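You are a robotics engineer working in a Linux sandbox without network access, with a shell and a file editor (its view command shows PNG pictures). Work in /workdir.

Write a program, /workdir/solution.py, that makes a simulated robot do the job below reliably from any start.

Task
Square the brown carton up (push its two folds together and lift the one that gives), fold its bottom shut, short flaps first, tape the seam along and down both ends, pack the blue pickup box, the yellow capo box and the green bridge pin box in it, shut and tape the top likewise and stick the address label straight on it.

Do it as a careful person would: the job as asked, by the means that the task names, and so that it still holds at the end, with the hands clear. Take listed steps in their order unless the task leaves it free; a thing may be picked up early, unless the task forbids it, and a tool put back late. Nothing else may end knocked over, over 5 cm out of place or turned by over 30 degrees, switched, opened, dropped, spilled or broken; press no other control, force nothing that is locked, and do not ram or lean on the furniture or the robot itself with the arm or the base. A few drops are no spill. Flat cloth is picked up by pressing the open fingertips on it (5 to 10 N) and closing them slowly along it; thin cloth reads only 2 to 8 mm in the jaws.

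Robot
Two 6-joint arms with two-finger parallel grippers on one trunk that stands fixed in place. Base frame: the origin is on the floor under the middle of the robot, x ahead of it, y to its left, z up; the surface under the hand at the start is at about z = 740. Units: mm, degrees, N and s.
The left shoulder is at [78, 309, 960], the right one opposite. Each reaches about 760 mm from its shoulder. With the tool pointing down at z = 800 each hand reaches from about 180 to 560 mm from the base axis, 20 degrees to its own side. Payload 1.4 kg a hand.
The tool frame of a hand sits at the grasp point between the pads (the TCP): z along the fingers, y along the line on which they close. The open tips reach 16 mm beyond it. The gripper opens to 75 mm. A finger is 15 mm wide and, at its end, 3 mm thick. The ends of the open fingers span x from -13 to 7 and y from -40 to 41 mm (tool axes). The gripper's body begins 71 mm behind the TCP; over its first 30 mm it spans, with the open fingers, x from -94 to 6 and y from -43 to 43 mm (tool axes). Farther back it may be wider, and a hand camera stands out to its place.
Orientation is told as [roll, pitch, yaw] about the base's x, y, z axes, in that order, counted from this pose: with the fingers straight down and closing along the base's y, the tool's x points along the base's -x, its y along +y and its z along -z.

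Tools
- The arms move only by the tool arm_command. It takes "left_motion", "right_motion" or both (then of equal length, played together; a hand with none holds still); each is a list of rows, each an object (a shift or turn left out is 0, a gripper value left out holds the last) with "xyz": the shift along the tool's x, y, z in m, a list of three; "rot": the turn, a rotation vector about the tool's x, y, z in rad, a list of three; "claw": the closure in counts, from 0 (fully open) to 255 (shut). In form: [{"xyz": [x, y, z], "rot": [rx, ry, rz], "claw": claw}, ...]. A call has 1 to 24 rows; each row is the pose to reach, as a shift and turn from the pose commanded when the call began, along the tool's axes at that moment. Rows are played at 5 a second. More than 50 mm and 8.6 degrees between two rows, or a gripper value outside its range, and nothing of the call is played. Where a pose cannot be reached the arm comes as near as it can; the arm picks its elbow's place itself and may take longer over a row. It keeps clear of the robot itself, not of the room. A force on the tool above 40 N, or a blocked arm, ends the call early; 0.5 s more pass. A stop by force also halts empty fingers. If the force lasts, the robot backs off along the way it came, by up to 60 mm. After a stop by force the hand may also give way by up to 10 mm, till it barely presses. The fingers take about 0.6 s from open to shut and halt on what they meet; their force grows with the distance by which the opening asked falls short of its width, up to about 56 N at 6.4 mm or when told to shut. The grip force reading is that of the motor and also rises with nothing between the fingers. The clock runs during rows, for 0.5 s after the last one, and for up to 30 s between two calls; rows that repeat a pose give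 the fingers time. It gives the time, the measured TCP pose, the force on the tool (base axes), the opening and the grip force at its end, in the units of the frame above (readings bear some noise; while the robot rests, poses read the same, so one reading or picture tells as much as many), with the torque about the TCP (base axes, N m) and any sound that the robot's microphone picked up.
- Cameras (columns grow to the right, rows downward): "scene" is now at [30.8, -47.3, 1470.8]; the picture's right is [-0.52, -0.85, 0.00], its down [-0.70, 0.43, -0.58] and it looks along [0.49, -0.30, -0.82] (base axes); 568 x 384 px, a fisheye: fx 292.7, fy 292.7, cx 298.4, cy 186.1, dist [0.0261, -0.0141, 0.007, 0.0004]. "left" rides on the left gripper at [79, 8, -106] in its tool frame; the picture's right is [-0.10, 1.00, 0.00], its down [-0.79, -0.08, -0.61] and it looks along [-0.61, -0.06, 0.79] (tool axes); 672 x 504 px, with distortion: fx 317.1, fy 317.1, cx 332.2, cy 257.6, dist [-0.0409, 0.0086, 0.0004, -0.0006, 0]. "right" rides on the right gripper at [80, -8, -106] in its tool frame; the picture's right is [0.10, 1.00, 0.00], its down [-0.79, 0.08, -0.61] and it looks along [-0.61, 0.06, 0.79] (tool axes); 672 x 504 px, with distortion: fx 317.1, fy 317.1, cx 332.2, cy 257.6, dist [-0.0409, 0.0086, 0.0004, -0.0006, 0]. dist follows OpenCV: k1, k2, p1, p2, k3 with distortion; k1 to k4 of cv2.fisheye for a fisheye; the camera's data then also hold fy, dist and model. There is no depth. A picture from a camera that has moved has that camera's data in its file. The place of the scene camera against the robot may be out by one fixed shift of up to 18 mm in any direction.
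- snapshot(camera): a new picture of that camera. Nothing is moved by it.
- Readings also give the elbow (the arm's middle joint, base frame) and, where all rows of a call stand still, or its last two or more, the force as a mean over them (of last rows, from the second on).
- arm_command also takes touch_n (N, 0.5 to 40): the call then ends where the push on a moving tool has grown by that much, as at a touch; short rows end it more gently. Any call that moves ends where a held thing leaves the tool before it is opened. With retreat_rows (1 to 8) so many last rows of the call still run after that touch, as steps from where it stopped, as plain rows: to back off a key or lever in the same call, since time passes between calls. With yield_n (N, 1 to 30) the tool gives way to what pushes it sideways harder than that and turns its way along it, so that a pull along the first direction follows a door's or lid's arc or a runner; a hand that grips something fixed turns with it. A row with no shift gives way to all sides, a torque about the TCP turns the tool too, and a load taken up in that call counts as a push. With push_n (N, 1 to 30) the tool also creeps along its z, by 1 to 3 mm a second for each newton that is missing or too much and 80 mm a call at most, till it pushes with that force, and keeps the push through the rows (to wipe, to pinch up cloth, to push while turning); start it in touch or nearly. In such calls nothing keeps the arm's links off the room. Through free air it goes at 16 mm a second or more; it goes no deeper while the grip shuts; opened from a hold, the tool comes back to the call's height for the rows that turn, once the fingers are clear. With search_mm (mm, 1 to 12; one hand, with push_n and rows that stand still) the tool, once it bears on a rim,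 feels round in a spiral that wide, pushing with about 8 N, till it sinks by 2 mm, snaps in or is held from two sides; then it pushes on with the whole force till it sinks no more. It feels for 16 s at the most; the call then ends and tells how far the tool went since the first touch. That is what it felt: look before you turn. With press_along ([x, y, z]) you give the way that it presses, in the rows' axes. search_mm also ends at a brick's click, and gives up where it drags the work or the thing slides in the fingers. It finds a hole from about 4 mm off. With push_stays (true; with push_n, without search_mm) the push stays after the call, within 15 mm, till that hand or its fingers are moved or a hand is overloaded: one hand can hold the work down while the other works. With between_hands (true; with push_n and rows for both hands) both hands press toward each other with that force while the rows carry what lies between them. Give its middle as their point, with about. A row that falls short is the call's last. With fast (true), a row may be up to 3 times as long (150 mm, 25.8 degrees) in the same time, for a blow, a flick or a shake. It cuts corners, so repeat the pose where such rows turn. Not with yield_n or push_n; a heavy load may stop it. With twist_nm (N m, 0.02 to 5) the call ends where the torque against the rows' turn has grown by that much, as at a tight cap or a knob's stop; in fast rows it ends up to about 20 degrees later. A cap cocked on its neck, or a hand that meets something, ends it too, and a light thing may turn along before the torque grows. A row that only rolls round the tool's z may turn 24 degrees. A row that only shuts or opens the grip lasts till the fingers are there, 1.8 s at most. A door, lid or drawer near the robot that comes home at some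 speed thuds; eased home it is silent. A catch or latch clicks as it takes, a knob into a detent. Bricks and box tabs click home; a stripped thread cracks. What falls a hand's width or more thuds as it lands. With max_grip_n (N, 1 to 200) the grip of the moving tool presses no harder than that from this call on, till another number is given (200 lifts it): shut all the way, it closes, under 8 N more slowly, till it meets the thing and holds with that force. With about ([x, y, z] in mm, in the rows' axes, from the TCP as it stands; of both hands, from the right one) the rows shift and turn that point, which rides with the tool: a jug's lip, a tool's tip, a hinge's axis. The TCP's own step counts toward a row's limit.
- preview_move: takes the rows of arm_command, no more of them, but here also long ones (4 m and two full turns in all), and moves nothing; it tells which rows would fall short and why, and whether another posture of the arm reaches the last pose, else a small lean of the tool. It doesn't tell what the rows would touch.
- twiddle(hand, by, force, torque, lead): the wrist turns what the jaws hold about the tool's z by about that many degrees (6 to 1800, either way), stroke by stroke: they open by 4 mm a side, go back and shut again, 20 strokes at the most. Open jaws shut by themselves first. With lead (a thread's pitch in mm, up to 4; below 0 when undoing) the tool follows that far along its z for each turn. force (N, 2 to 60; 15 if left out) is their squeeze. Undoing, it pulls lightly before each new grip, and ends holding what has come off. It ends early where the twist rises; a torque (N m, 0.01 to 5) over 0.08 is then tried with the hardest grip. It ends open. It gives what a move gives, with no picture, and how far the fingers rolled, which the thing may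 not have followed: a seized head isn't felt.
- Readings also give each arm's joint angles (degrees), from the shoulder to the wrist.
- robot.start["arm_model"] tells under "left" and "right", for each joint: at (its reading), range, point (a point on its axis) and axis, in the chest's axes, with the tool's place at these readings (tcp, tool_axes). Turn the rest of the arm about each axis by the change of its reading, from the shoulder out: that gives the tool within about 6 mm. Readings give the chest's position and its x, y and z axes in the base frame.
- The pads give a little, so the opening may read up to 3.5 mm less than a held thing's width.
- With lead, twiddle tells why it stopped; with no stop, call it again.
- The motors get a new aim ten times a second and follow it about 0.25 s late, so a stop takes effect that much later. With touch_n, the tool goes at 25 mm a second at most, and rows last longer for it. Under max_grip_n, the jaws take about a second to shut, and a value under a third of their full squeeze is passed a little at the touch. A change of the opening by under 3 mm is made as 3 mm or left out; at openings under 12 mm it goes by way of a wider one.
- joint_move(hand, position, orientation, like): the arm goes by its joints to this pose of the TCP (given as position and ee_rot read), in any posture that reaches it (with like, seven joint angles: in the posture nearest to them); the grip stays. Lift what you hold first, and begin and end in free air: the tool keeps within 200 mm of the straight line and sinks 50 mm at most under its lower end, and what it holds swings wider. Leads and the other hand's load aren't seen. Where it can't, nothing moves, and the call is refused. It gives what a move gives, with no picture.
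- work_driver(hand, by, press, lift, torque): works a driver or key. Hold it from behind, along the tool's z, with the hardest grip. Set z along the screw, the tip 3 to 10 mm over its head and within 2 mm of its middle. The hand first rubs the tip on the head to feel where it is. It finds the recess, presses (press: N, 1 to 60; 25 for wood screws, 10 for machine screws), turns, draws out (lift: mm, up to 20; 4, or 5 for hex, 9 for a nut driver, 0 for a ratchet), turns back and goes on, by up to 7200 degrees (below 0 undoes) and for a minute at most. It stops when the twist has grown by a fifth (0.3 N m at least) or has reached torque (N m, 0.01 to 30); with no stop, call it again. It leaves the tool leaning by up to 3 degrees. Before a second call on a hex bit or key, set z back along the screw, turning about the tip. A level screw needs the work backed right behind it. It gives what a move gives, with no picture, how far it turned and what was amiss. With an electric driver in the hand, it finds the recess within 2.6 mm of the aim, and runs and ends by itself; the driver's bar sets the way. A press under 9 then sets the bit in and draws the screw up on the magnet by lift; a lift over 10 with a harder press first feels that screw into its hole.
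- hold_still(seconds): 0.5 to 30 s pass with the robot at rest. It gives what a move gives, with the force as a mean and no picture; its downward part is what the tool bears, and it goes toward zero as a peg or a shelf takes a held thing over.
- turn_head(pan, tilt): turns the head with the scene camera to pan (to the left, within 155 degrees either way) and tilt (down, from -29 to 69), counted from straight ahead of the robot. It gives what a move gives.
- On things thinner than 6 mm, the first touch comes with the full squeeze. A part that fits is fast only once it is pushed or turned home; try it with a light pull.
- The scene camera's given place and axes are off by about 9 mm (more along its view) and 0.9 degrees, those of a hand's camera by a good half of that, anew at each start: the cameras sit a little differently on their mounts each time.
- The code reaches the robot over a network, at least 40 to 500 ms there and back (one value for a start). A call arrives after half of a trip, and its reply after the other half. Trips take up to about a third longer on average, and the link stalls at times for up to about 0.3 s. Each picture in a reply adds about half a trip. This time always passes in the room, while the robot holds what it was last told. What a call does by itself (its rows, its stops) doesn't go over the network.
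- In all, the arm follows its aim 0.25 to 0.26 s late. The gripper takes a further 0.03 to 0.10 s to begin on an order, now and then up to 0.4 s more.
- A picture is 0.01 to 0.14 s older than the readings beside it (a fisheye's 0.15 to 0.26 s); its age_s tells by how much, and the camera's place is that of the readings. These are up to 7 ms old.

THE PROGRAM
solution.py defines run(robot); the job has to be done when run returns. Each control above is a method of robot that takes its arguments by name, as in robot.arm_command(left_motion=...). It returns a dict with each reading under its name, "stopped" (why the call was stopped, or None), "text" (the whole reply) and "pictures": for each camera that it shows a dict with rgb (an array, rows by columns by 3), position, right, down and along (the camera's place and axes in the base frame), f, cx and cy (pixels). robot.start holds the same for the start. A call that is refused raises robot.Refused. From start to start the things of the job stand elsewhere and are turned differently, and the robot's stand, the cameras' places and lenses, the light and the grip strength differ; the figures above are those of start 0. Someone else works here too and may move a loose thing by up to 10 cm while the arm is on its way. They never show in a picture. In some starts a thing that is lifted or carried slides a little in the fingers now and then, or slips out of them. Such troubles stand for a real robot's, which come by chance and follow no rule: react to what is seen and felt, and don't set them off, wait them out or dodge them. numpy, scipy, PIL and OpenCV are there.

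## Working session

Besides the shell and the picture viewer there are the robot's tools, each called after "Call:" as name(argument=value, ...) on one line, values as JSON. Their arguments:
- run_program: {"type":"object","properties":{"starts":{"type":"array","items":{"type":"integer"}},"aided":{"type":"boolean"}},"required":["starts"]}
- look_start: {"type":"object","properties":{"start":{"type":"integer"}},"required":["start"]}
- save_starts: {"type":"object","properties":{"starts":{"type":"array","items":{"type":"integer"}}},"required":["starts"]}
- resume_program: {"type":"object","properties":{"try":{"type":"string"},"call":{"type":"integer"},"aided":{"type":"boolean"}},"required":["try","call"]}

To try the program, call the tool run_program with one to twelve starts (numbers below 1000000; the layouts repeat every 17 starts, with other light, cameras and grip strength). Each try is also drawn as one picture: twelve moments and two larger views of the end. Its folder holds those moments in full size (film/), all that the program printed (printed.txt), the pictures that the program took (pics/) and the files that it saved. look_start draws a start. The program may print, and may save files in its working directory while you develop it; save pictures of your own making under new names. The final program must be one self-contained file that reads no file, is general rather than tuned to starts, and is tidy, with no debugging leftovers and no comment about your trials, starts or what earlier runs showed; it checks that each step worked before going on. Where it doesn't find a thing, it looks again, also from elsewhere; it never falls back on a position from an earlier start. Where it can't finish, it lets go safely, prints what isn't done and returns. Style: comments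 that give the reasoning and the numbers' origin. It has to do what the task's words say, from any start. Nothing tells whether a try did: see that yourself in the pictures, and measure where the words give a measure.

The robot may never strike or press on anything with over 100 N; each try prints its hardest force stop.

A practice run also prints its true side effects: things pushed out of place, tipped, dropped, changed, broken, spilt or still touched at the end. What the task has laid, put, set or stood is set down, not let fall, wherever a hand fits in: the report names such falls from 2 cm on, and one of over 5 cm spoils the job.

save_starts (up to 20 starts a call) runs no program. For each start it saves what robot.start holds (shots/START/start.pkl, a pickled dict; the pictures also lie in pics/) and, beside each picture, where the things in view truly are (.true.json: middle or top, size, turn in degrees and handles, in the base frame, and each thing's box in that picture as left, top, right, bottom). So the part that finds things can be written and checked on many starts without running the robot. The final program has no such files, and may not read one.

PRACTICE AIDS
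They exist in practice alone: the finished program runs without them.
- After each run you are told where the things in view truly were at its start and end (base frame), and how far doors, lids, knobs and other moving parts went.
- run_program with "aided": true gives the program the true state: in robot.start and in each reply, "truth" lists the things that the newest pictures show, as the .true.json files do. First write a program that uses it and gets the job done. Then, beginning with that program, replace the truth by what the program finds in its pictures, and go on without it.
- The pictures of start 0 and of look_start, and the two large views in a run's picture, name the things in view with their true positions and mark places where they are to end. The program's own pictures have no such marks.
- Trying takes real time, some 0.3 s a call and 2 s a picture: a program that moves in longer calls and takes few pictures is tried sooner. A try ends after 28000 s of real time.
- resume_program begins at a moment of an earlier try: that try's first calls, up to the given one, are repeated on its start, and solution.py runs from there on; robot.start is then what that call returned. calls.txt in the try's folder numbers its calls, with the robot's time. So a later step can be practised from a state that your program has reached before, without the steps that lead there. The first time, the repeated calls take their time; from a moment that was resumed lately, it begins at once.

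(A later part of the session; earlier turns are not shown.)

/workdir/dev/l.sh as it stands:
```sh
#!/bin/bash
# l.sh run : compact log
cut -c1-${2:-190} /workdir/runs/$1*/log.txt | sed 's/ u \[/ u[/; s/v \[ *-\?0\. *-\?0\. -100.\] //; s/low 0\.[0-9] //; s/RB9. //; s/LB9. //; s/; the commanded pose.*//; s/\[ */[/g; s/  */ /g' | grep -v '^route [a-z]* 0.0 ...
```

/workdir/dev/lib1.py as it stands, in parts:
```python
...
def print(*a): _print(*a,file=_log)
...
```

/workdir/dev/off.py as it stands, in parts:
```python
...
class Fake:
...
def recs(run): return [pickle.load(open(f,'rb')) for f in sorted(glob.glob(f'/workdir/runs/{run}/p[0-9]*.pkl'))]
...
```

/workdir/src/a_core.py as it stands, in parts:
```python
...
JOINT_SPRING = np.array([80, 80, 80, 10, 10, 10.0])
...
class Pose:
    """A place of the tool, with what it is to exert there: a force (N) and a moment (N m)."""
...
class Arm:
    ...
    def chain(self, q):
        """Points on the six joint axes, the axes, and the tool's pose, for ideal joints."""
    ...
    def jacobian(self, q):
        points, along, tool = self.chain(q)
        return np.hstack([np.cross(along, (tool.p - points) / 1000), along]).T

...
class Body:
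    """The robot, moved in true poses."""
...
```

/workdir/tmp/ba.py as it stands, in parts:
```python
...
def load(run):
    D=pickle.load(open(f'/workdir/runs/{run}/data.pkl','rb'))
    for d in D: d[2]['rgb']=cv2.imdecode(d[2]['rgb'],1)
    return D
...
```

View /workdir/tmp/m.jpg

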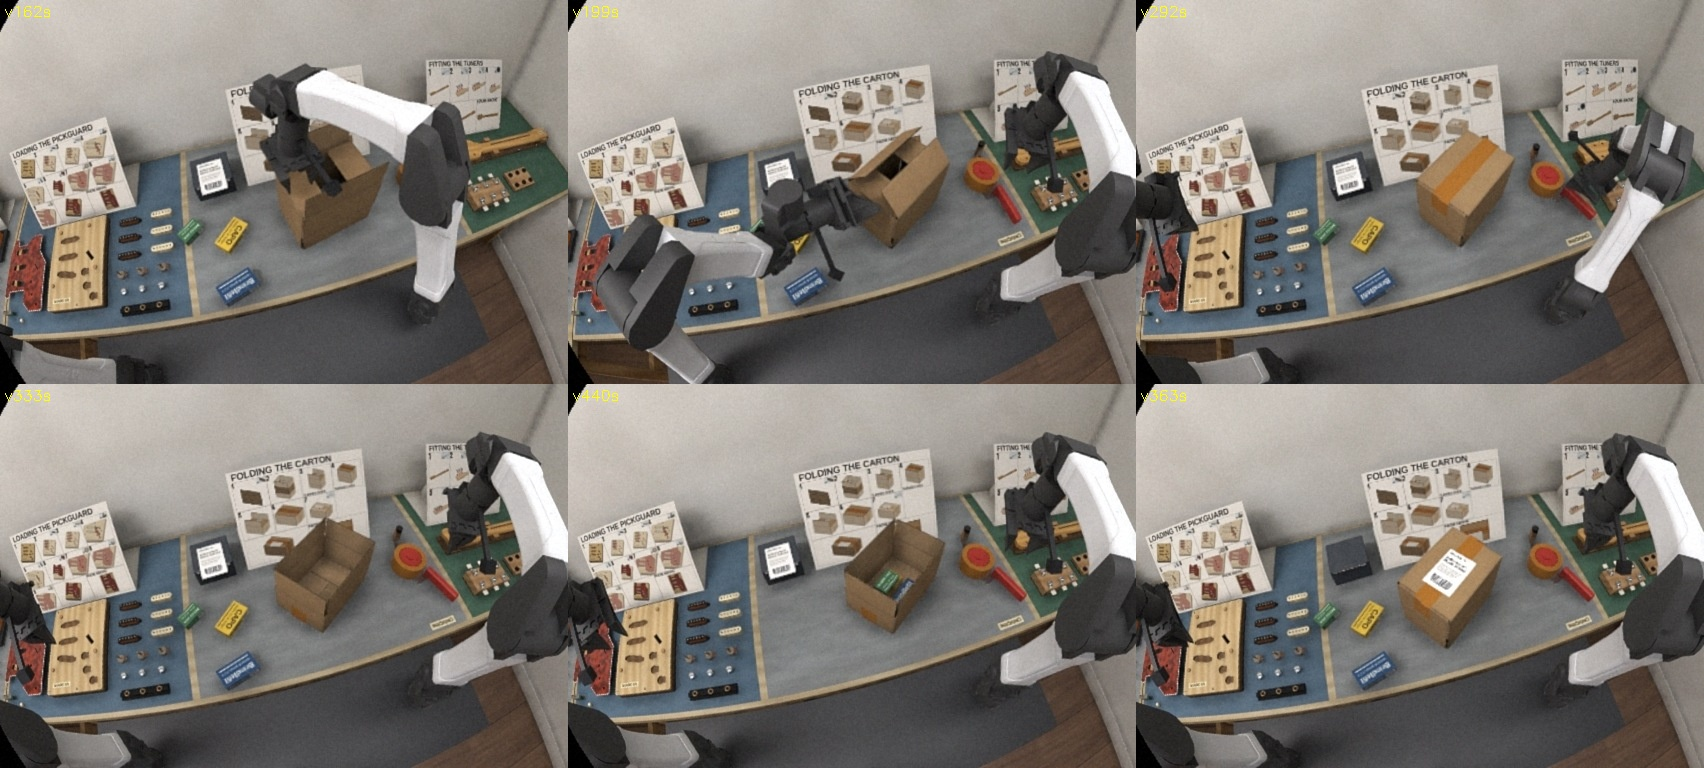

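```bash
cd /workdir && cat runs/0[3-8]*/log.txt | grep -E 'STOP|TEXT' | sed -E 's/^[0-9]+ //; s/[0-9.]+/N/g' | cut -c1-330 | sort | uniq -c | sort -rn | head -24; python3 - <<'E'
import pickle,glob
d=pickle.load(open('/workdir/runs/086_start11/p363.pkl','rb')); print(d['reply'].keys()); print(d['pic'].keys()); print([t['name'] for t in d['truth']])
E
```

```text
     12 TEXT ['heard: rip']
     10 TEXT ["right hand out of reach, approached as far as the arm can: row N (row N: the arm would meet the robot's body; short by N mm and N degrees)"]
      9 TEXT ['left hand out of reach, approached as far as the arm can: row N (row N: the arm would meet the other arm; short by N mm and N degrees)']
      7 STOP stopped in row N (left hand): the arm was blocked; the commanded pose is now the measured one ["left joints allow a turn about the tool's z of: [N, -N]"]
      6 TEXT ['heard: rip, rip']
      5 TEXT ['heard: snap']
      5 TEXT ['heard: rip, rip, rip']
      5 STOP stopped in row N (left hand): the arm was blocked; the commanded pose is now the measured one ["left joints allow a turn about the tool's z of: [N, -N]", "right joints allow a turn about the tool's z of: [N, -N]"]
      4 STOP stopped in row N (left hand): the arm was blocked (hand on the other arm); the commanded pose is now the measured one ["left joints allow a turn about the tool's z of: [N, -N]"]
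      3 TEXT ["left hand out of reach, approached as far as the arm can: row N (row N: the arm would meet the robot's body; short by N mm and N degrees)"]
      2 TEXT ['left hand out of reach, approached as far as the arm can: row N (row N: the arm would meet the other arm; short by N mm and N degrees)', 'right hand out of reach, approached as far as the arm can: row N (row N: the arm would meet the other arm; short by N mm and N degrees)']
      2 STOP stopped in row N (right hand): the held thing left the tool; the commanded pose is now the measured one ["right joints allow a turn about the tool's z of: [N, -N]"]
      2 STOP stopped in row N (right hand): the arm was blocked (hand on something outside); the commanded pose is now the measured one ["left joints allow a turn about the tool's z of: [N, -N]", "right joints allow a turn about the tool's z of: [N, -N]"]
      2 STOP stopped in row N (left hand): the arm was blocked (hand on something outside); the commanded pose is now the measured one ["left joints allow a turn about the tool's z of: [N, -N]", "right joints allow a turn about the tool's z of: [N, -N]"]
      1 TEXT ['left hand out of reach, approached as far as the arm can: row N (row N: joint N at its end (N is at the shoulder); short by N mm and N degrees)']
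      1 TEXT ['heard: thud']
      1 TEXT ['heard: snap, rip, rip']
      1 TEXT ['heard: rip, rip, rip, rip']
      1 STOP stopped in row N (right hand): the held thing left the tool; the commanded pose is now the measured one ["right joints allow a turn about the tool's z of: [N, -N]", 'stopped in row N (right hand): the held thing left the tool; the commanded pose is now the measured one']
      1 STOP stopped in row N (right hand): the force on the tool passed its limit at N N (the readings are from after the stop); the commanded pose is now the measured one ["right joints allow a turn about the tool's z of: [N, -N]"]
      1 STOP stopped in row N (left hand): the held thing left the tool; the commanded pose is now the measured one ["left joints allow a turn about the tool's z of: [N, -N]"]
      1 STOP stopped in row N (left hand): the force on the tool passed its limit at N N (the readings are from after the stop); the commanded pose is now the measured one ["left joints allow a turn about the tool's z of: [N, -N]", "right joints allow a turn about the tool's z of: [N, -N]"]
      1 STOP stopped in row N (left hand): the arm was blocked (hand on something outside); the commanded pose is now the measured one ["left joints allow a turn about the tool's z of: [N, -N]"]
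dict_keys(['stopped', 'clock', 'left_position', 'left_ee_rot', 'left_contact_force', 'left_wrist_torque', 'left_grip_width', 'left_grip_force', 'left_joint angles', 'left_elbow', 'right_position', 'right_ee_rot', 'right_contact_force', 'right_wrist_torque', 'right_grip_width', 'right_grip_force', 'right_joint angles', 'right_elbow', "right joints allow a turn about the tool's z of", 'chest position', 'chest axes', 'head pan, tilt', 'stops so far'])
dict_keys(['position', 'right', 'down', 'along', 'f', 'cx', 'cy', 'fy', 'dist', 'model', 'age_s', 'rgb'])
['brown carton', 'blue pickup box', 'brown carton inside', 'yellow capo box', 'green bridge pin box', 'address label', 'brown carton front bottom flap', 'brown carton right bottom flap', 'chrome dome knob', 'brown carton right wall', 'chrome dome knob', 'new potentiometer', 'nut rail', 'new potentiometer', 'chrome dome knob', 'red tape gun']
```

```bash
cd /workdir && grep -l "out of reach" runs/*/* 2>/dev/null | head -20; grep -h -m2 -B3 -A6 "out of reach" runs/081*/log.txt | cut -c1-220; head -5 runs/081*/calls.txt
```

```text
runs/030_start0/solution.py
runs/030_start1/solution.py
runs/030_start10/solution.py
runs/030_start11/solution.py
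runs/030_start2/solution.py
runs/030_start3/solution.py
runs/030_start4/solution.py
runs/030_start5/solution.py
runs/031_start11/solution.py
runs/033_start11/solution.py
runs/034_start11/solution.py
runs/035_start11/log.txt
runs/035_start11/solution.py
runs/036_start11/solution.py
runs/037_start11/solution.py
runs/038_start11/solution.py
runs/039_start11/solution.py
runs/040_start11/solution.py
runs/041_start11/solution.py
runs/042_start11/solution.py
    545    plan mid [ 430.  -232.   792.5] u [ 53. -85.   0.] v [  0.   0. 100.] sq 89 low 0.0 FB90 RB90 RT88 BB90 LB90 LT88 
    547 roll 45 2.4 mid [ 446.4 -217.   792.9] u [ 56. -83.   0.] v [ -0.   0. 100.] sq 87 low -0.2 FB90 FT47 RB90 RT90 BB90 LB90 LT93 
        [ 6.6  7.7 -6. ] [ 0.8 -0.9  1.2]
548 TEXT ["left hand out of reach, approached as far as the arm can: row 6 (row 6: the arm would meet the robot's body; short by 7.0 mm and 7.0 degrees)"]
    549 roll 88 2.4 mid [ 443.9 -215.8  792.1] u [ 56. -83.   0.] v [ -0.   0. 100.] sq 87 low -0.5 FB90 FT70 RB90 RT90 BB90 LB90 LT93 
        [0. 0. 0.] [0. 0. 0.]
550 TEXT ["left hand out of reach, approached as far as the arm can: row 1 (row 1: the arm would meet the robot's body; short by 36.0 mm and 7.0 degrees)"]
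551 TEXT ["left hand out of reach, approached as far as the arm can: row 1 (row 1: the arm would meet the robot's body; short by 13.0 mm and 0.0 degrees)"]
    553 released mid [ 440.5 -191.1  792.2] u [ 71. -70.  -0.] v [  0.  -0. 100.] sq 87 low -0.4 FB90 FT62 RB90 RT90 BB90 LB90 LT94 
choose hold a long flap 0.14 -0.14  station 5/6  room 2 q [ 46.  58. 117. -86.  71.  85.] gap 50.2 block 0 [600.   0. 540.] ball [  7.  48. -62.   0.]
route left 0.0 8 [13 13] 
    562 gripped 0.0 mid [ 384.1 -228.3  792.3] u [ 97. -26.  -0.] v [  0.  -0. 100.] sq 87 low -0.5 FB90 FT38 RB90 RT90 BB90 LB90 LT93 
    564 moved mid [ 384.1 -228.3  792.3] u [ 97. -26.  -0.] v [  0.  -0. 100.] sq 87 low -0.5 FB90 FT38 RB90 RT90 BB90 LB90 LT93 
1 1.5 s turn_head
2 5.8 s arm_command
3 6.1 s snapshot
4 12.4 s arm_command
5 13.9 s arm_command
```

```bash
cd /workdir && cat > tmp/g1.py <<'E'
from off import *
for run in ('078_start11','081_start11'):
  st=pickle.load(open(f'/workdir/runs/{run}/states.pkl','rb'))
  for d in recs(run)[::2]:
    n=d['n']-1
    if n not in st: continue
    s=pickle.loads(st[n]); b=Body(Fake(d['reply'])); o=[]
    for a,v in zip(b.arms,s['arms']):
        told=Pose(**v['told'][1]); w=np.r_[d['reply'][a.name+'_contact_force'],d['reply'][a.name+'_wrist_torque']]
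        est=a.chain(a.q-np.degrees(a.jacobian(a.q).T@w/JOINT_SPRING))[2]
        o+=[a.name[0],told.p-a.chain(a.q)[2].p,est.p-told.p]
    if run[:3]=='078' and n<270 or 540<n<556: print(n,*o)
E
dev/py tmp/g1.py
```

```text
223 l [-33.8  47.3 -83.2] [ 8.7 -9.2  9.7] r [ 1.5  3.1 33.9] [ 0.3  3.1 -5.3]
230 l [-27.4  38.3 -83.9] [ 0.1 -6.2  3.2] r [-20.9  36.8  16.4] [-2.6  2.8 -5.1]
236 l [-33.5  47.3 -83.3] [ 2.5 -6.6  7.3] r [ 5.3 -0.1 15.5] [-3.7 -0.2  2.7]
243 l [-4.  -2.7 -1.6] [-4.6 -0.1 -5.1] r [ -2.8   5.6 -11. ] [-1.4  4.4 11.1]
253 l [-17.9  36.4 -86.8] [-9.5  6.9 -9. ] r [ 1.7  0.4 16.1] [0.4 0.1 3.6]
261 l [-20.5  40.  -87.7] [-14.    2.9  -6.2] r [  7.1 -11.   17.3] [-0.4 -1.  -4.7]
265 l [-28.9  45.5 -89.4] [13.1 -3.   6.7] r [ 12.7 -29.2   5.5] [ 1.1 -2.8  8.6]
269 l [-28.9  45.5 -89.4] [14.8 -1.9  6.8] r [ 15.8 -29.7  18. ] [-0.5  2.3  2.8]
544 l [-9.3 -6.5 -8.8] [-4.5  1.3 -3.7] r [-6.4 -0.9  7.2] [ 6.3 -2.5 -5.7]
548 l [-19.1  10.5 -94.4] [-2.8  0.8 29.8] r [-6.4 -0.8  7. ] [ 4.6  3.9 -8.1]
```

```bash
cd /workdir && for r in 037 040 079 080; do echo "== $r"; sed -n '/^def run(robot)/,$p' runs/${r}_start11/solution.py; done; dev/l.sh 040 170 | head -40; dev/l.sh 079 170 | grep -v plan | head -40
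```

```text
== 037
def run(robot):
    job=dev_job(robot); DEV.quiet=True
    job.carton=Carton([386,-157,743.5],rot_z(-86),2)
    job.square_up(); c=job.carton
    if DEV.truth['brown carton right wall']['now']<70: return
    job.carry(c.set_down(c.middle-60*c.R[:,0],c.R@rot_x(-90)))
    job.fold_pair(("left","right"),135,(30,22,36),0); job.fold_pair(("front","back"),90,(40,30,50),25)
== 040
def run(robot):
    job = dev_job(robot); DEV.quiet = True
    job.carton = c = true_carton(job, Carton([385,-229,743.5],rot_z(-84),85)); say('start', c)
    job.slide(c.set_down(c.middle+[40,15,0],rot_z(-108)))
    job.carton = c = job.seen
    job.stand_up(c.set_down(np.array([400,-200,0.]),rot_z(-80)@rot_x(-90)))
== 079
def run(robot):
    job = dev_job(robot); DEV.quiet=True; b=job.body; L,R=b.arms
    c=job.carton = true_carton(job, Carton([338,-193,866],rot_z(-58)@rot_x(-90),88).bent({(s,-1):90 for s in Carton.SIDES}))
    c=job.carton=c.moved(c.middle+[-3,0,0],c.R)
    u=c.R[:,0]
    job.tip_over(c.set_down(c.middle+[-15,0,0],turn(-90*u)@c.R),(32,-60))
    c=true_carton(job,job.carton); c=job.carton=c.moved(c.middle+[-3,0,0],c.R); u=c.R[:,0]
    job.tip_over(c.set_down(np.array([425,-212,800.]),turn(-90*u)@c.R),(70,18))
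    job.travel({L:ready(L),R:ready(R)},exact=False); job.check('end')
== 080
def run(robot):
    job = dev_job(robot); DEV.quiet=True; b=job.body; L,R=b.arms
    up=rot_z(-53)@rot_x(90)
    c=job.carton = true_carton(job, Carton([498,-152,792],up,88).bent({(s,-1):90 for s in Carton.SIDES}))
    def rep(name):
        job.check('packed'); b.look('right'); t=DEV.truth[name]
        DEV.note('dry',name,t['n'],(np.array(t['centre'])-job.seen.middle)@job.seen.R,t['yaw'],t['tilt'])
        job.carton=job.seen
    for name,lane,floor in (('blue pickup box',4,7),('yellow capo box',16,7),('green bridge pin box',16,35)):
        job.pack(name,lane,floor); rep(name)
        if 'blue' in name: job.shove(name); rep(name)
    job.travel({R:ready(R)},exact=False); job.check('end')
 23 start mid [385.4 -235.2 818.5] u[10. -99. -0.] v [99. 10. 0.] sq 85 
choose slide the carton 1.0 0.75 [32, 15, 0] 
choose slide the carton 1.0 0.87 [40, 0, 1] 
 30 held mid [385.4 -234. 818.4] u[10. -100. -0.] v [100. 10. -0.] sq 85 low -0.0 
 33 slid mid [420.4 -221. 817.5] u[-30. -95. -0.] v [95. -30. -0.] sq 80 
 33 plan mid [425.4 -220.2 818.2] u[-31. -95. 0.] v [95. -31. 0.] sq 85 low -0.0 
choose hold a flap 1.0 0.87 [30, -40, 18] 
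 41 in mid [420.4 -221. 817.5] u[-30. -95. -0.] v [95. -30. -0.] sq 80 
 44 gripped mid [417.5 -221.4 826.4] u[-31. -95. -0.] v [94. -31. -12.] sq 78 low -4.9 BB-14 
width 2.8
 46 turn mid [410.8 -216.6 865. ] u[-23. -97. 6.] v [87. -24. -42.] sq 78 FT4 BB-11 
 46 plan mid [417. -217.5 852.5] u[-23. -97. 5.] v [94. -24. -26.] sq 80 
 [2.8 -2.9 17.3] [-1.8 -2.8 -0.1]
 48 turn mid [394.8 -209.9 893.5] u[-16. -98. 9.] v [68. -18. -71.] sq 78 FT2 BB-6 
 48 plan mid [413.6 -214. 879. ] u[-15. -98. 9.] v [85. -18. -50.] sq 80 
 [-0.7 -0.6 15.5] [-1.6 -1.8 -0.2]
 50 turn mid [386.9 -203.2 905.5] u[-7. -99. 9.] v [46. -11. -88.] sq 78 low 8.8 BB-6 
 50 plan mid [410.2 -210.5 894.2] u[-7. -99. 10.] v [70. -12. -70.] sq 80 
 [-1.7 2.6 6.6] [-0.6 -0.6 -0.1]
 52 turn mid [387.7 -202.6 915.1] u[2. -100. 9.] v [23. -8. -97.] sq 78 low 26.0 BB-6 
 52 plan mid [406.8 -207. 897. ] u[2. -100. 9.] v [50. -6. -86.] sq 80 
 [-1. 1.8 8.2] [-0.6 -1.1 0.1]
 54 turn mid [402.8 -201. 896.5] u[11. -99. 6.] v [19. -4. -98.] sq 78 low 12.8 BB-6 
 54 plan mid [403.4 -203.5 887.2] u[10. -99. 5.] v [26. -3. -97.] sq 80 
 [-0.8 1. 13. ] [-0.9 -1.5 -0.1]
 56 turn mid [413.4 -197.3 875.9] u[18. -98. 2.] v [10. -1. -100.] sq 77 low 1.1 FT2 BB-3 
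 56 plan mid [400. -200. 865.5] u[17. -98. -0.] sq 80 
 [2.8 1.2 21.6] [-1.6 -2.3 0.2]
 60 let go mid [414.6 -193. 866.3] u[23. -97. 0.] sq 77 BB-3 
choose turn the carton 0.93 0.85 [50, 15, 0] 
choose turn the carton 1.0 0.57 [40, -50, 0] 
 300 tip mid [443.7 -214.3 866.2] u[60. -80. -0.] sq 87 FB90 BB90 
 [-116.1 27.9 -61.6] [110.6 34.9 -65. ] [0.7 -1.6 4.2] [-2.4 0.7 -3.4]
 302 tip mid [441.1 -210.8 887.9] u[61. -79. -0.] v [-44. -33. -84.] sq 87 low -0.1 FB90 BB90 
 [-116.1 27.3 -65. ] [110.8 33.9 -69.3] [2.4 -0.2 2.3] [-0.8 1.6 -1.6]
 304 tip mid [388.8 -242.7 839.6] u[63. -78. -5.] v [-72. -60. 35.] sq 87 low 2.8 FB90 BB90 
 [-115.6 29. -69. ] [110.5 38.7 -72.1] [-0.2 -3.1 5.5] [-0.3 1.7 -0.4]
 306 tip mid [422.4 -215.5 818.6] u[60. -80. -0.] v [-80. -60. 0.] sq 87 low -0.2 FB90 BB90 
 [-116.4 27.8 -64.9] [111. 31.1 -63.4] [-1.5 0.5 5. ] [-3.8 2.3 2.3]
 308 tip mid [422.6 -215.6 818.4] u[60. -80. 0.] v [-80. -60. -0.] sq 87 low -0.1 FB90 BB90 
 [-117.6 27.5 -60.1] [114.3 30. -57.5] [-2. 1.2 2.8] [-0.7 0.4 -0.6]
 310 tipped mid [422.8 -215.6 818.4] u[60. -80. 0.] v [-80. -60. 0.] sq 87 low -0.0 FB90 BB90 
choose turn the carton 1.0 0.92 [40, 15, 0] 
choose turn the carton 0.99 0.46 [50, -50, 30] 
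 320 tip mid [421.7 -213.2 818.5] u[59. -81. 0.] v [-81. -59. 0.] sq 87 low -0.2 FB90 RT6 BB90 LT5 
 [-109.4 74.6 14.7] [115.3 72.4 20. ] [1.8 -2.7 3.4] [-3.5 3.2 -1.6]
 322 tip mid [423.8 -212.1 833.6] u[60. -80. -0.] v [-68. -50. 54.] sq 87 FB90 RT6 BB90 LT6 
 [-108.8 77.6 16. ] [115. 76.2 17.3] [2.3 -4.2 1. ] [-3.3 2.5 -0.9]
 324 tip mid [426. -208.9 818.4] u[64. -77. 0.] v [-31. -25. 92.] sq 87 low -0.7 FB90 RT7 BB90 LT6 
 [-108.5 81.5 18.2] [113.4 88. 27.2] [4.4 -4.7 1.8] [-1.7 3.5 4.5]
 326 tip mid [439.8 -201.2 792.5] u[60. -80. -0.] v [0. -0. 100.] sq 87 low -0.1 FB90 RT8 BB90 LT10 
 [-105.8 79.1 40.4] [114.9 74. 36.2] [1.9 -9.5 8.9] [-1.4 2.5 3.6]
 328 tip mid [439. -200.3 792.5] u[60. -80. -0.] v [0. 0. 100.] sq 87 low -0.1 FB90 RT2 BB90 
 [-112. 69.5 40.3] [119.9 62.9 34.8] [-1.9 -3.2 2.4] [1.1 0.1 -4.3]
 330 tipped mid [438.7 -200. 792.5] u[59. -80. -0.] v [0. -0. 100.] sq 87 low -0.2 FB90 BB90 
 333 end mid [438.7 -199.9 792.5] u[59. -80. -0.] v [0. -0. 100.] sq 87 low -0.3 FB90 BB90 
```

```bash
cd /workdir && for r in 050 066 076; do echo "== $r"; sed -n '/^def run(robot)/,$p' runs/${r}_start11/solution.py; done; dev/l.sh 050 170 | grep -v plan | head -44; dev/l.sh 084 150 | grep -v plan | head -44
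```

```text
== 050
def run(robot):
    job = dev_job(robot); DEV.quiet = True; b = job.body; L, R = b.arms
    job.carton = c = true_carton(job, Carton([338,-193,866],rot_z(-77)@rot_x(-90),77)); say('start', c)
    job.fold_short(R)
    b.grip({L:24}); b.move({L: L.goal.shifted(40*Z)}); job.check('up'); job.carton = job.seen
    if job.seen.flaps['right',-1] < 70: return
    job.travel({L: L.goal.shifted([0,120,30])}, exact=False)
    off = job.hold_flap(R, 'front'); job.check('held'); job.carton = job.seen
    job.fold_short(L)
    b.grip({R:24}); b.move({R: off}); job.check('up'); job.carton = job.seen
    if job.seen.flaps['left',-1] < 70: return
    job.fold_long()
== 066
def run(robot):
    job = dev_job(robot); DEV.quiet=True; b=job.body; L,R=b.arms
    job.carton = true_carton(job, Carton([338,-193,866],rot_z(-77)@rot_x(-90),88).bent({('right',-1):78,('left',-1):86})); true_gun(job)
    say('start',job.carton)
    goal=job.carton.folded(89).set_down(np.array([425,-210,866.]),rot_z(-75)@rot_x(-90))
    job.travel({L:stowed(L)},exact=False)
    grasp=job.hold_flap(R,goal,(88,75,60,45))
    b.play({R:[grasp(c) for c in job.carton.way_to(goal,10)]}); b.settle(R,within=2)
    b.grip({R:24}); b.move({R:grasp(goal,1)},speed=60)
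    job.carton=true_carton(job,goal); say('placed',job.carton)
    job.crease('right'); job.crease('left')
    job.carton=true_carton(job,job.carton)
    job.fold_long()
    b.look('scene')
== 076
def run(robot):
    job = dev_job(robot); DEV.quiet=True; b=job.body; L,R=b.arms
    job.carton = true_carton(job, Carton([338,-193,866],rot_z(-77)@rot_x(-90),88).bent({('right',-1):78,('left',-1):86})); true_gun(job)
    say('start',job.carton)
    job.travel({R:ready(R)},exact=False)
    goal=job.carton.set_down(np.array([425,-212,866.]),rot_z(-58)@rot_x(-90))
    job.fold_long('back',goal); job.fold_long('front',job.carton)
    job.travel({L:ready(L)},exact=False)
    job.take_gun(); gun_note(job)
    job.tape(); job.check('cut')
    job.travel({R:Pose([380,-420,1050],R.goal.R)},exact=False); job.check('away')
    job.travel({L:aimed([250,40,1000],job.carton.middle+50*Z,0,L)},exact=False); b.look('left')
 68 start mid [418.5 -192.1 866.3] u[22. -97. -0.] sq 77 BB-3 
choose fold a short flap 0.61 0.47 [15, 4, 90] 
 75 46 mid [417.9 -177. 866.4] u[23. -97. 0.] sq 88 RB46 BB-3 
 [-1.7 -1.5 2.7] [-4.8 -1.4 0.5] F [0.7 0.2 6.2] tip [-61.8 -24.8 -3.9]
 77 98 mid [435.2 -168.4 866.1] u[28. -96. 0.] sq 87 FB-2 FT-4 RB100 BB-6 
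 [10.4 2.4 1.9] [-29.8 -10.9 -0.2] F [4.2 -1.5 7.5] tip [-42.9 -17. -5.6]
 79 wiggled mid [435.4 -168.6 866.2] u[28. -96. -0.] sq 87 FB-2 FT-3 RB102 BB-6 
 [10.8 2. 2. ] [-25.7 -8.3 1.8] F [3.5 -2.1 7.7] tip [-38.1 -18.8 -5.8]
 81 148 mid [431. -173.1 866.3] u[28. -96. -0.] sq 86 RB143 BB-6 
 [8.2 2.8 1.3] [1.2 -2.5 4.6] F [0.6 -2. 6.2] tip [-29.8 -19.5 -3.2]
 84 released mid [429.5 -171.9 866.9] u[27. -96. 0.] sq 88 low 1.0 RB78 BB-6 
 87 up mid [430.1 -171.7 866.3] u[27. -96. -0.] sq 88 RB78 BB-6 
choose hold a flap 0.65 0.2 [90, 88, 18] 
 95 held mid [434. -171.7 866.3] u[27. -96. -0.] sq 86 RB78 BB-6 
choose fold a short flap 0.34 0.01 [35, 0, 90] station 3/8 room 48 q [47. 34. 73. 39. 75. 38.] gap -1.6 block 15 [358.3 -188.4 954.4] ball [7. -26.4 -44.8 0. ]
 100 46 mid [434. -170.1 866.3] u[27. -96. -0.] sq 86 RB78 BB-6 LB45 
 [1.9 -1.7 0.5] [-0.4 3.8 0.6] F [0.1 0.5 4.5] tip [61.1 -27.4 0.3]
 102 98 mid [442.5 -161.2 866.5] u[25. -97. 0.] sq 92 FB-4 RB78 BB-6 LB106 
 [-21.1 -4.7 -5.9] [7.4 3.6 1. ] F [-2.8 0. 4.1] tip [46.1 -26.5 -10.1]
 104 wiggled mid [440. -160.7 866.2] u[26. -97. 0.] sq 93 FB-3 RB78 BB-6 LB123 
 [-4.4 12.8 -17.4] [5.3 1.3 1. ] F [0.4 -0. 2.5] tip [15.4 -19.9 -9. ]
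 106 148 mid [437.9 -161.4 866.7] u[26. -97. 0.] sq 93 FB-2 FT2 RB78 BB-6 LB158 
 [-0.1 11.8 -10.2] [3.5 -0.1 1.4] F [0.6 0.4 3.3] tip [5. -29.5 -9.5]
 109 released mid [437.1 -167.8 866.4] u[26. -96. 0.] sq 88 FB-2 RB78 BB-6 LB86 
 112 up mid [437.1 -167.9 866.4] u[26. -96. 0.] sq 88 RB78 BB-6 LB86 
choose fold the long flaps 1.0 0.8 [40, -20, -60] 
choose fold the long flaps 0.03 0.03 [40, 0, -180] station 1/4 room 4 q [43. 47. 48. 47. 71. -114.] gap -3.4 block 19 [502.4 -152.7 953.2] ball [-12.4 -12.9 
 120 long 15 mid [476.9 -152.2 866.3] u[8. -100. 0.] sq 87 RB77 BB-6 LB86 
 (array([-23.3, -6.4, -19.5]), array([-0.7, -0.3, 0.6])) (array([22. , -0.6, 4.4]), array([0.9, 1.3, -2.2]))
 122 long 35 mid [488. -143. 866.3] u[18. -98. 0.] sq 88 RB77 BB-6 LB86 
 (array([-16.9, -4. , -12.4]), array([-2.6, -2.9, -5.6])) (array([17.4, -2.6, 9.8]), array([4.4, 3. , -6.6]))
 124 long 60 mid [487.9 -142.8 866.3] u[18. -98. 0.] sq 88 FB5 RB77 BB-6 LB86 
 (array([10.7, -0.2, 9.5]), array([-3.8, -2.3, -8.8])) (array([1.1, -0.9, 15.1]), array([5.3, 3.7, -12.4]))
125 STOP stopped in row 6 (left hand): the arm was blocked (hand on something outside)
 126 long 90 mid [493. -140. 866.3] u[16. -99. -0.] sq 89 FB10 RB78 BB-6 LB86 
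 (array([0., 0., 0.]), array([-0., 0., 0.])) (array([0., 0., 0.]), array([0., 0., -0.]))
127 STOP stopped in row 9 (left hand): the arm was blocked (hand on something outside)
 128 long 92 mid [491. -141.8 866.4] u[16. -99. -0.] sq 88 FB11 RB78 BB-6 LB86 
 (array([0., 0., 0.]), array([0., -0., -0.])) (array([0., 0., 0.]), array([0., 0., -0.]))
 131 released mid [488.9 -141.3 866.3] u[17. -99. -0.] sq 88 FB8 FT2 RB78 BB-6 LB86 
choose hold a flap 1.0 1.0 [45, 70, 18] 
 451 held mid [427.2 -237.2 793.3] u[25. -97. -1.] v [0. -1. 100.] sq 87 FB90 BB90 
choose fold a short flap 1.0 1.0 [15, 0, 90] 
 459 46 mid [427.6 -236.4 792.4] u[24. -97. -0.] v [-0. -0. 100.] sq 87 low -0.2 FB90 RT6 BB90 
 [3.9 4. -5.3] [2.3 -32.4 7.5] F [-2.5 -8.8 11.2] tip [76.1 15.6 -0. ]
 461 98 mid [431.2 -231.3 792.3] u[25. -97. -0.] v [-0. -0. 100.] sq 87 low -0.4 FB90 RT108 BB90 
 [6.2 7.9 -5.8] [-23.3 -10.7 -4.6] F [-2.6 1.8 3.6] tip [32.1 10. -6.6]
 463 wiggled mid [431.2 -231.4 792.3] u[25. -97. -0.] v [-0. -0. 100.] sq 87 low -0.3 FB90 RT111 BB90 
 [6. 7.5 -5.8] [-18.3 -3.5 -6.2] F [-1.7 1.2 2.9] tip [24.8 16.7 -6.4]
 465 148 mid [431.2 -231.5 792.3] u[25. -97. -0.] v [-0. -0. 100.] sq 87 low -0.3 FB90 RT158 BB90 
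 [6.4 9.1 -6.9] [-2.2 -6.6 -2.9] F [-0.1 -0.1 3.1] tip [35.9 19. -3.8]
 468 released mid [431.2 -231.8 792.4] u[25. -97. 0.] v [-0. 0. 100.] sq 87 low -0.3 FB90 RT85 BB90 
 473 folded mid [431.3 -231.6 792.3] u[25. -97. -0.] v [0. -0. 100.] sq 87 low -0.4 FB90 RT85 BB90 
choose hold a flap 0.89 0.56 [78, 70, 18] 
 483 held mid [431. -232.5 792.4] u[25. -97. -0.] v [0. -0. 100.] sq 88 low -0.2 FB90 RT85 BB90 BT16 
choose fold a short flap 0.14 -0.33 [35, 4, 90] station 3/8 other0 46 ([-82. -33. -82.] r14 at [377. -264. 997.]) other1 59 (2 r14 at [377. -264. 
 491 46 mid [431.4 -234.1 792.4] u[26. -97. -0.] v [-0. -0. 100.] sq 88 low -0.4 FB90 RT86 BB90 BT17 LT3 
 [-10.8 40.1 -29.7] [38.2 1.6 29.5] F [-1.2 -5.1 10.7] tip [-76.6 -23.1 2.4]
 493 98 mid [446.6 -280.9 792.7] u[2. -100. -0.] v [-0. -0. 100.] sq 88 low -0.3 FB90 RT86 BB90 BT17 LT3 
 [36.6 63.3 -11.3] [34. -31.6 29.4] F [-4. -6.3 8. ] tip [-5.6 -53.7 -34.5]
 495 wiggled mid [446.5 -281.2 792.4] u[2. -100. 0.] v [-0. 0. 100.] sq 88 low -0.2 FB90 RT86 BB90 BT17 LT3 
 [35.9 63.4 -6.4] [34.2 -32. 29.6] F [-3.8 -7.1 7.4] tip [0.1 -52.2 -36.1]
 497 148 mid [447.7 -286. 792.3] u[0. -100. -0.] v [-0. -0. 100.] sq 88 low -0.3 FB90 RT86 BB90 BT17 LT3 
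 [41.8 43.8 36.4] [34.3 -36.2 29.8] F [-3.1 -10.6 5. ] tip [0.3 -50.6 -41.4]
 500 released mid [445.2 -284.8 792.3] u[3. -100. -0.] v [-0. -0. 100.] sq 88 low -0.3 FB90 RT86 BB90 BT18 LT3 
 506 folded mid [443. -294.6 792.4] u[3. -100. -0.] v [-0. -0. 100.] sq 88 low -0.3 FB90 RT85 BB90 BT4 
choose crease a flap 1.0 0.77 [8, -30] 
 514 down mid [422. -241. 793.] u[-3. -100. 0.] v [-0. 0. 100.] sq 88 low -0.0 FB90 RT84 BB90 BT5 LT-22 
 [-2. 1.3 28.8] F [3.6 2.1 -25.2] tip [-65.6 -1.3 17.2] 51.6
 516 pinch mid [422.1 -241. 792.7] u[-3. -100. 0.] v [-0. 0. 100.] sq 88 low -0.2 FB90 RT84 BB90 BT5 LT-22 
 [-1.9 6.5 31.2] F [4. 1.5 -23.4] tip [-64.2 1.3 10. ] 36.8
 518 pinch mid [422.6 -242.9 792.4] u[-3. -100. 0.] v [-0. 0. 100.] sq 88 low -0.2 FB90 RT84 BB90 BT2 LT-23 
 [-0.9 4.7 32. ] F [3.8 2. -22.5] tip [-63.8 2.3 -1. ] 16.0
 521 creased mid [417.4 -236.4 803.7] u[3. -100. -5.] v [8. -5. 100.] sq 88 low -0.1 FB90 RT84 BB90 BT4 LT-24 
 [-5.4 0.7 -12. ] F [0.4 -0.8 5.6] tip [-63.5 11.5 20.7] 52.0
choose crease a flap 1.0 0.77 [8, -30] 
 527 down mid [467.5 -419.4 792.6] u[1. -100. 0.] v [-0. 0. 100.] sq 88 low -0.3 FB90 RT84 BB90 BT4 LT-22 
 [3.5 2.2 32. ] F [4.3 -0.9 -25.4] tip [15.1 1.6 196.3] 52.0
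 529 pinch mid [467.6 -419.5 792.5] u[0. -100. -0.] v [-0. -0. 100.] sq 88 low -0.1 FB90 RT84 BB90 BT4 LT-21 
 [1.8 9.9 32. ] F [4.2 -2. -23.3] tip [15. 2.1 202.9] 36.8
 531 pinch mid [470.8 -434. 792.4] u[-1. -100. -0.] v [-0. -0. 100.] sq 88 low -0.2 FB90 RT84 BB90 LT-22 
 [2.1 17.1 32.6] F [4.1 -3.4 -22.3] tip [11. 2.7 213.2] 15.2
 534 creased mid [460. -420.9 810.1] u[0. -99. -13.] v [7. -12. 99.] sq 88 FB90 RT84 BB90 BT4 LT-30 
 [0.1 -3.9 1.7] F [0.6 0.8 -1.8] tip [14.4 38.6 196.2] 52.4
```

```bash
cd /workdir && sed -n '/^def run(robot)/,$p' runs/064_start6/solution.py; cat tmp/cal_all.py; tail -3 runs/064_start6/calls.txt; cat dev/py dev/short.sh dev/lg.sh
```

```text
def run(robot):
    b=Body(DEV.hook(robot)); views=[]
    b.take(b.robot.turn_head(pan=-15,tilt=55))
    b.play({a:a.swing(a.goal,stowed(a)) for a in b.arms})
    views.append(b.look('scene'))
    for a in b.arms:
        for eye,target,roll in SURVEY[a.name]:
            b.play({a:a.swing(a.goal,aimed(eye,target,roll,a))+[aimed(eye,target,roll,a)]}); views.append(b.look(a.name))
        b.play({a:a.swing(a.goal,stowed(a))})
    views.append(b.look('scene'))
    t=time.time(); spots,miss=calibrate(b,views); DEV.note('miss',miss,'time',time.time()-t,t-DEV.t0)
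    pickle.dump(DEV.truth,open('truth.pkl','wb'))
from off import *
import sys
DEV.note=lambda *a:None
out={}
for n in range(int(sys.argv[1]),17,2):
    rs=recs(survey(n)); b=Body(Fake(rs[0]['reply'])); views=[view_of(d,b) for d in rs]
    t=time.time(); spots,miss=calibrate(b,views)
    out[n]=dict(cal=([(a.offset,a.shift,a.camera) for a in b.arms],b.head),poses=[(v.p,v.R) for v in views],spots=spots)
    print(n,len(rs),[d['cam'][0] for d in rs if d['cam']=='scene'],round(miss,2),len(spots),round(time.time()-t,1),flush=True)
pickle.dump(out,open(f'/workdir/tmp/cal{sys.argv[1]}.pkl','wb'))
41 65.0 s snapshot
42 70.2 s arm_command
43 70.3 s snapshot
#!/bin/bash
PYTHONPATH=$PYTHONPATH:/workdir/dev exec python "$@"
#!/bin/bash
# newest run folder
ls -dt /workdir/runs/*/ | head -1
#!/bin/bash
# lg.sh [n] [width] [dir]
D=${3:-$(/workdir/dev/short.sh)}; sed 's/[A-Z][BT]F=-\?[01] //g; s/[A-Z][BT]F=-\?[01]$//; s/goal \[[^]]*\] //; s/  */ /g; s/\[ /[/g; s/\. / /g; s/ \]/]/g' $D/log.txt | tail -n ${1:-40} | cut -c1-${2:-130}; tail -5 $D/printed.txt
```

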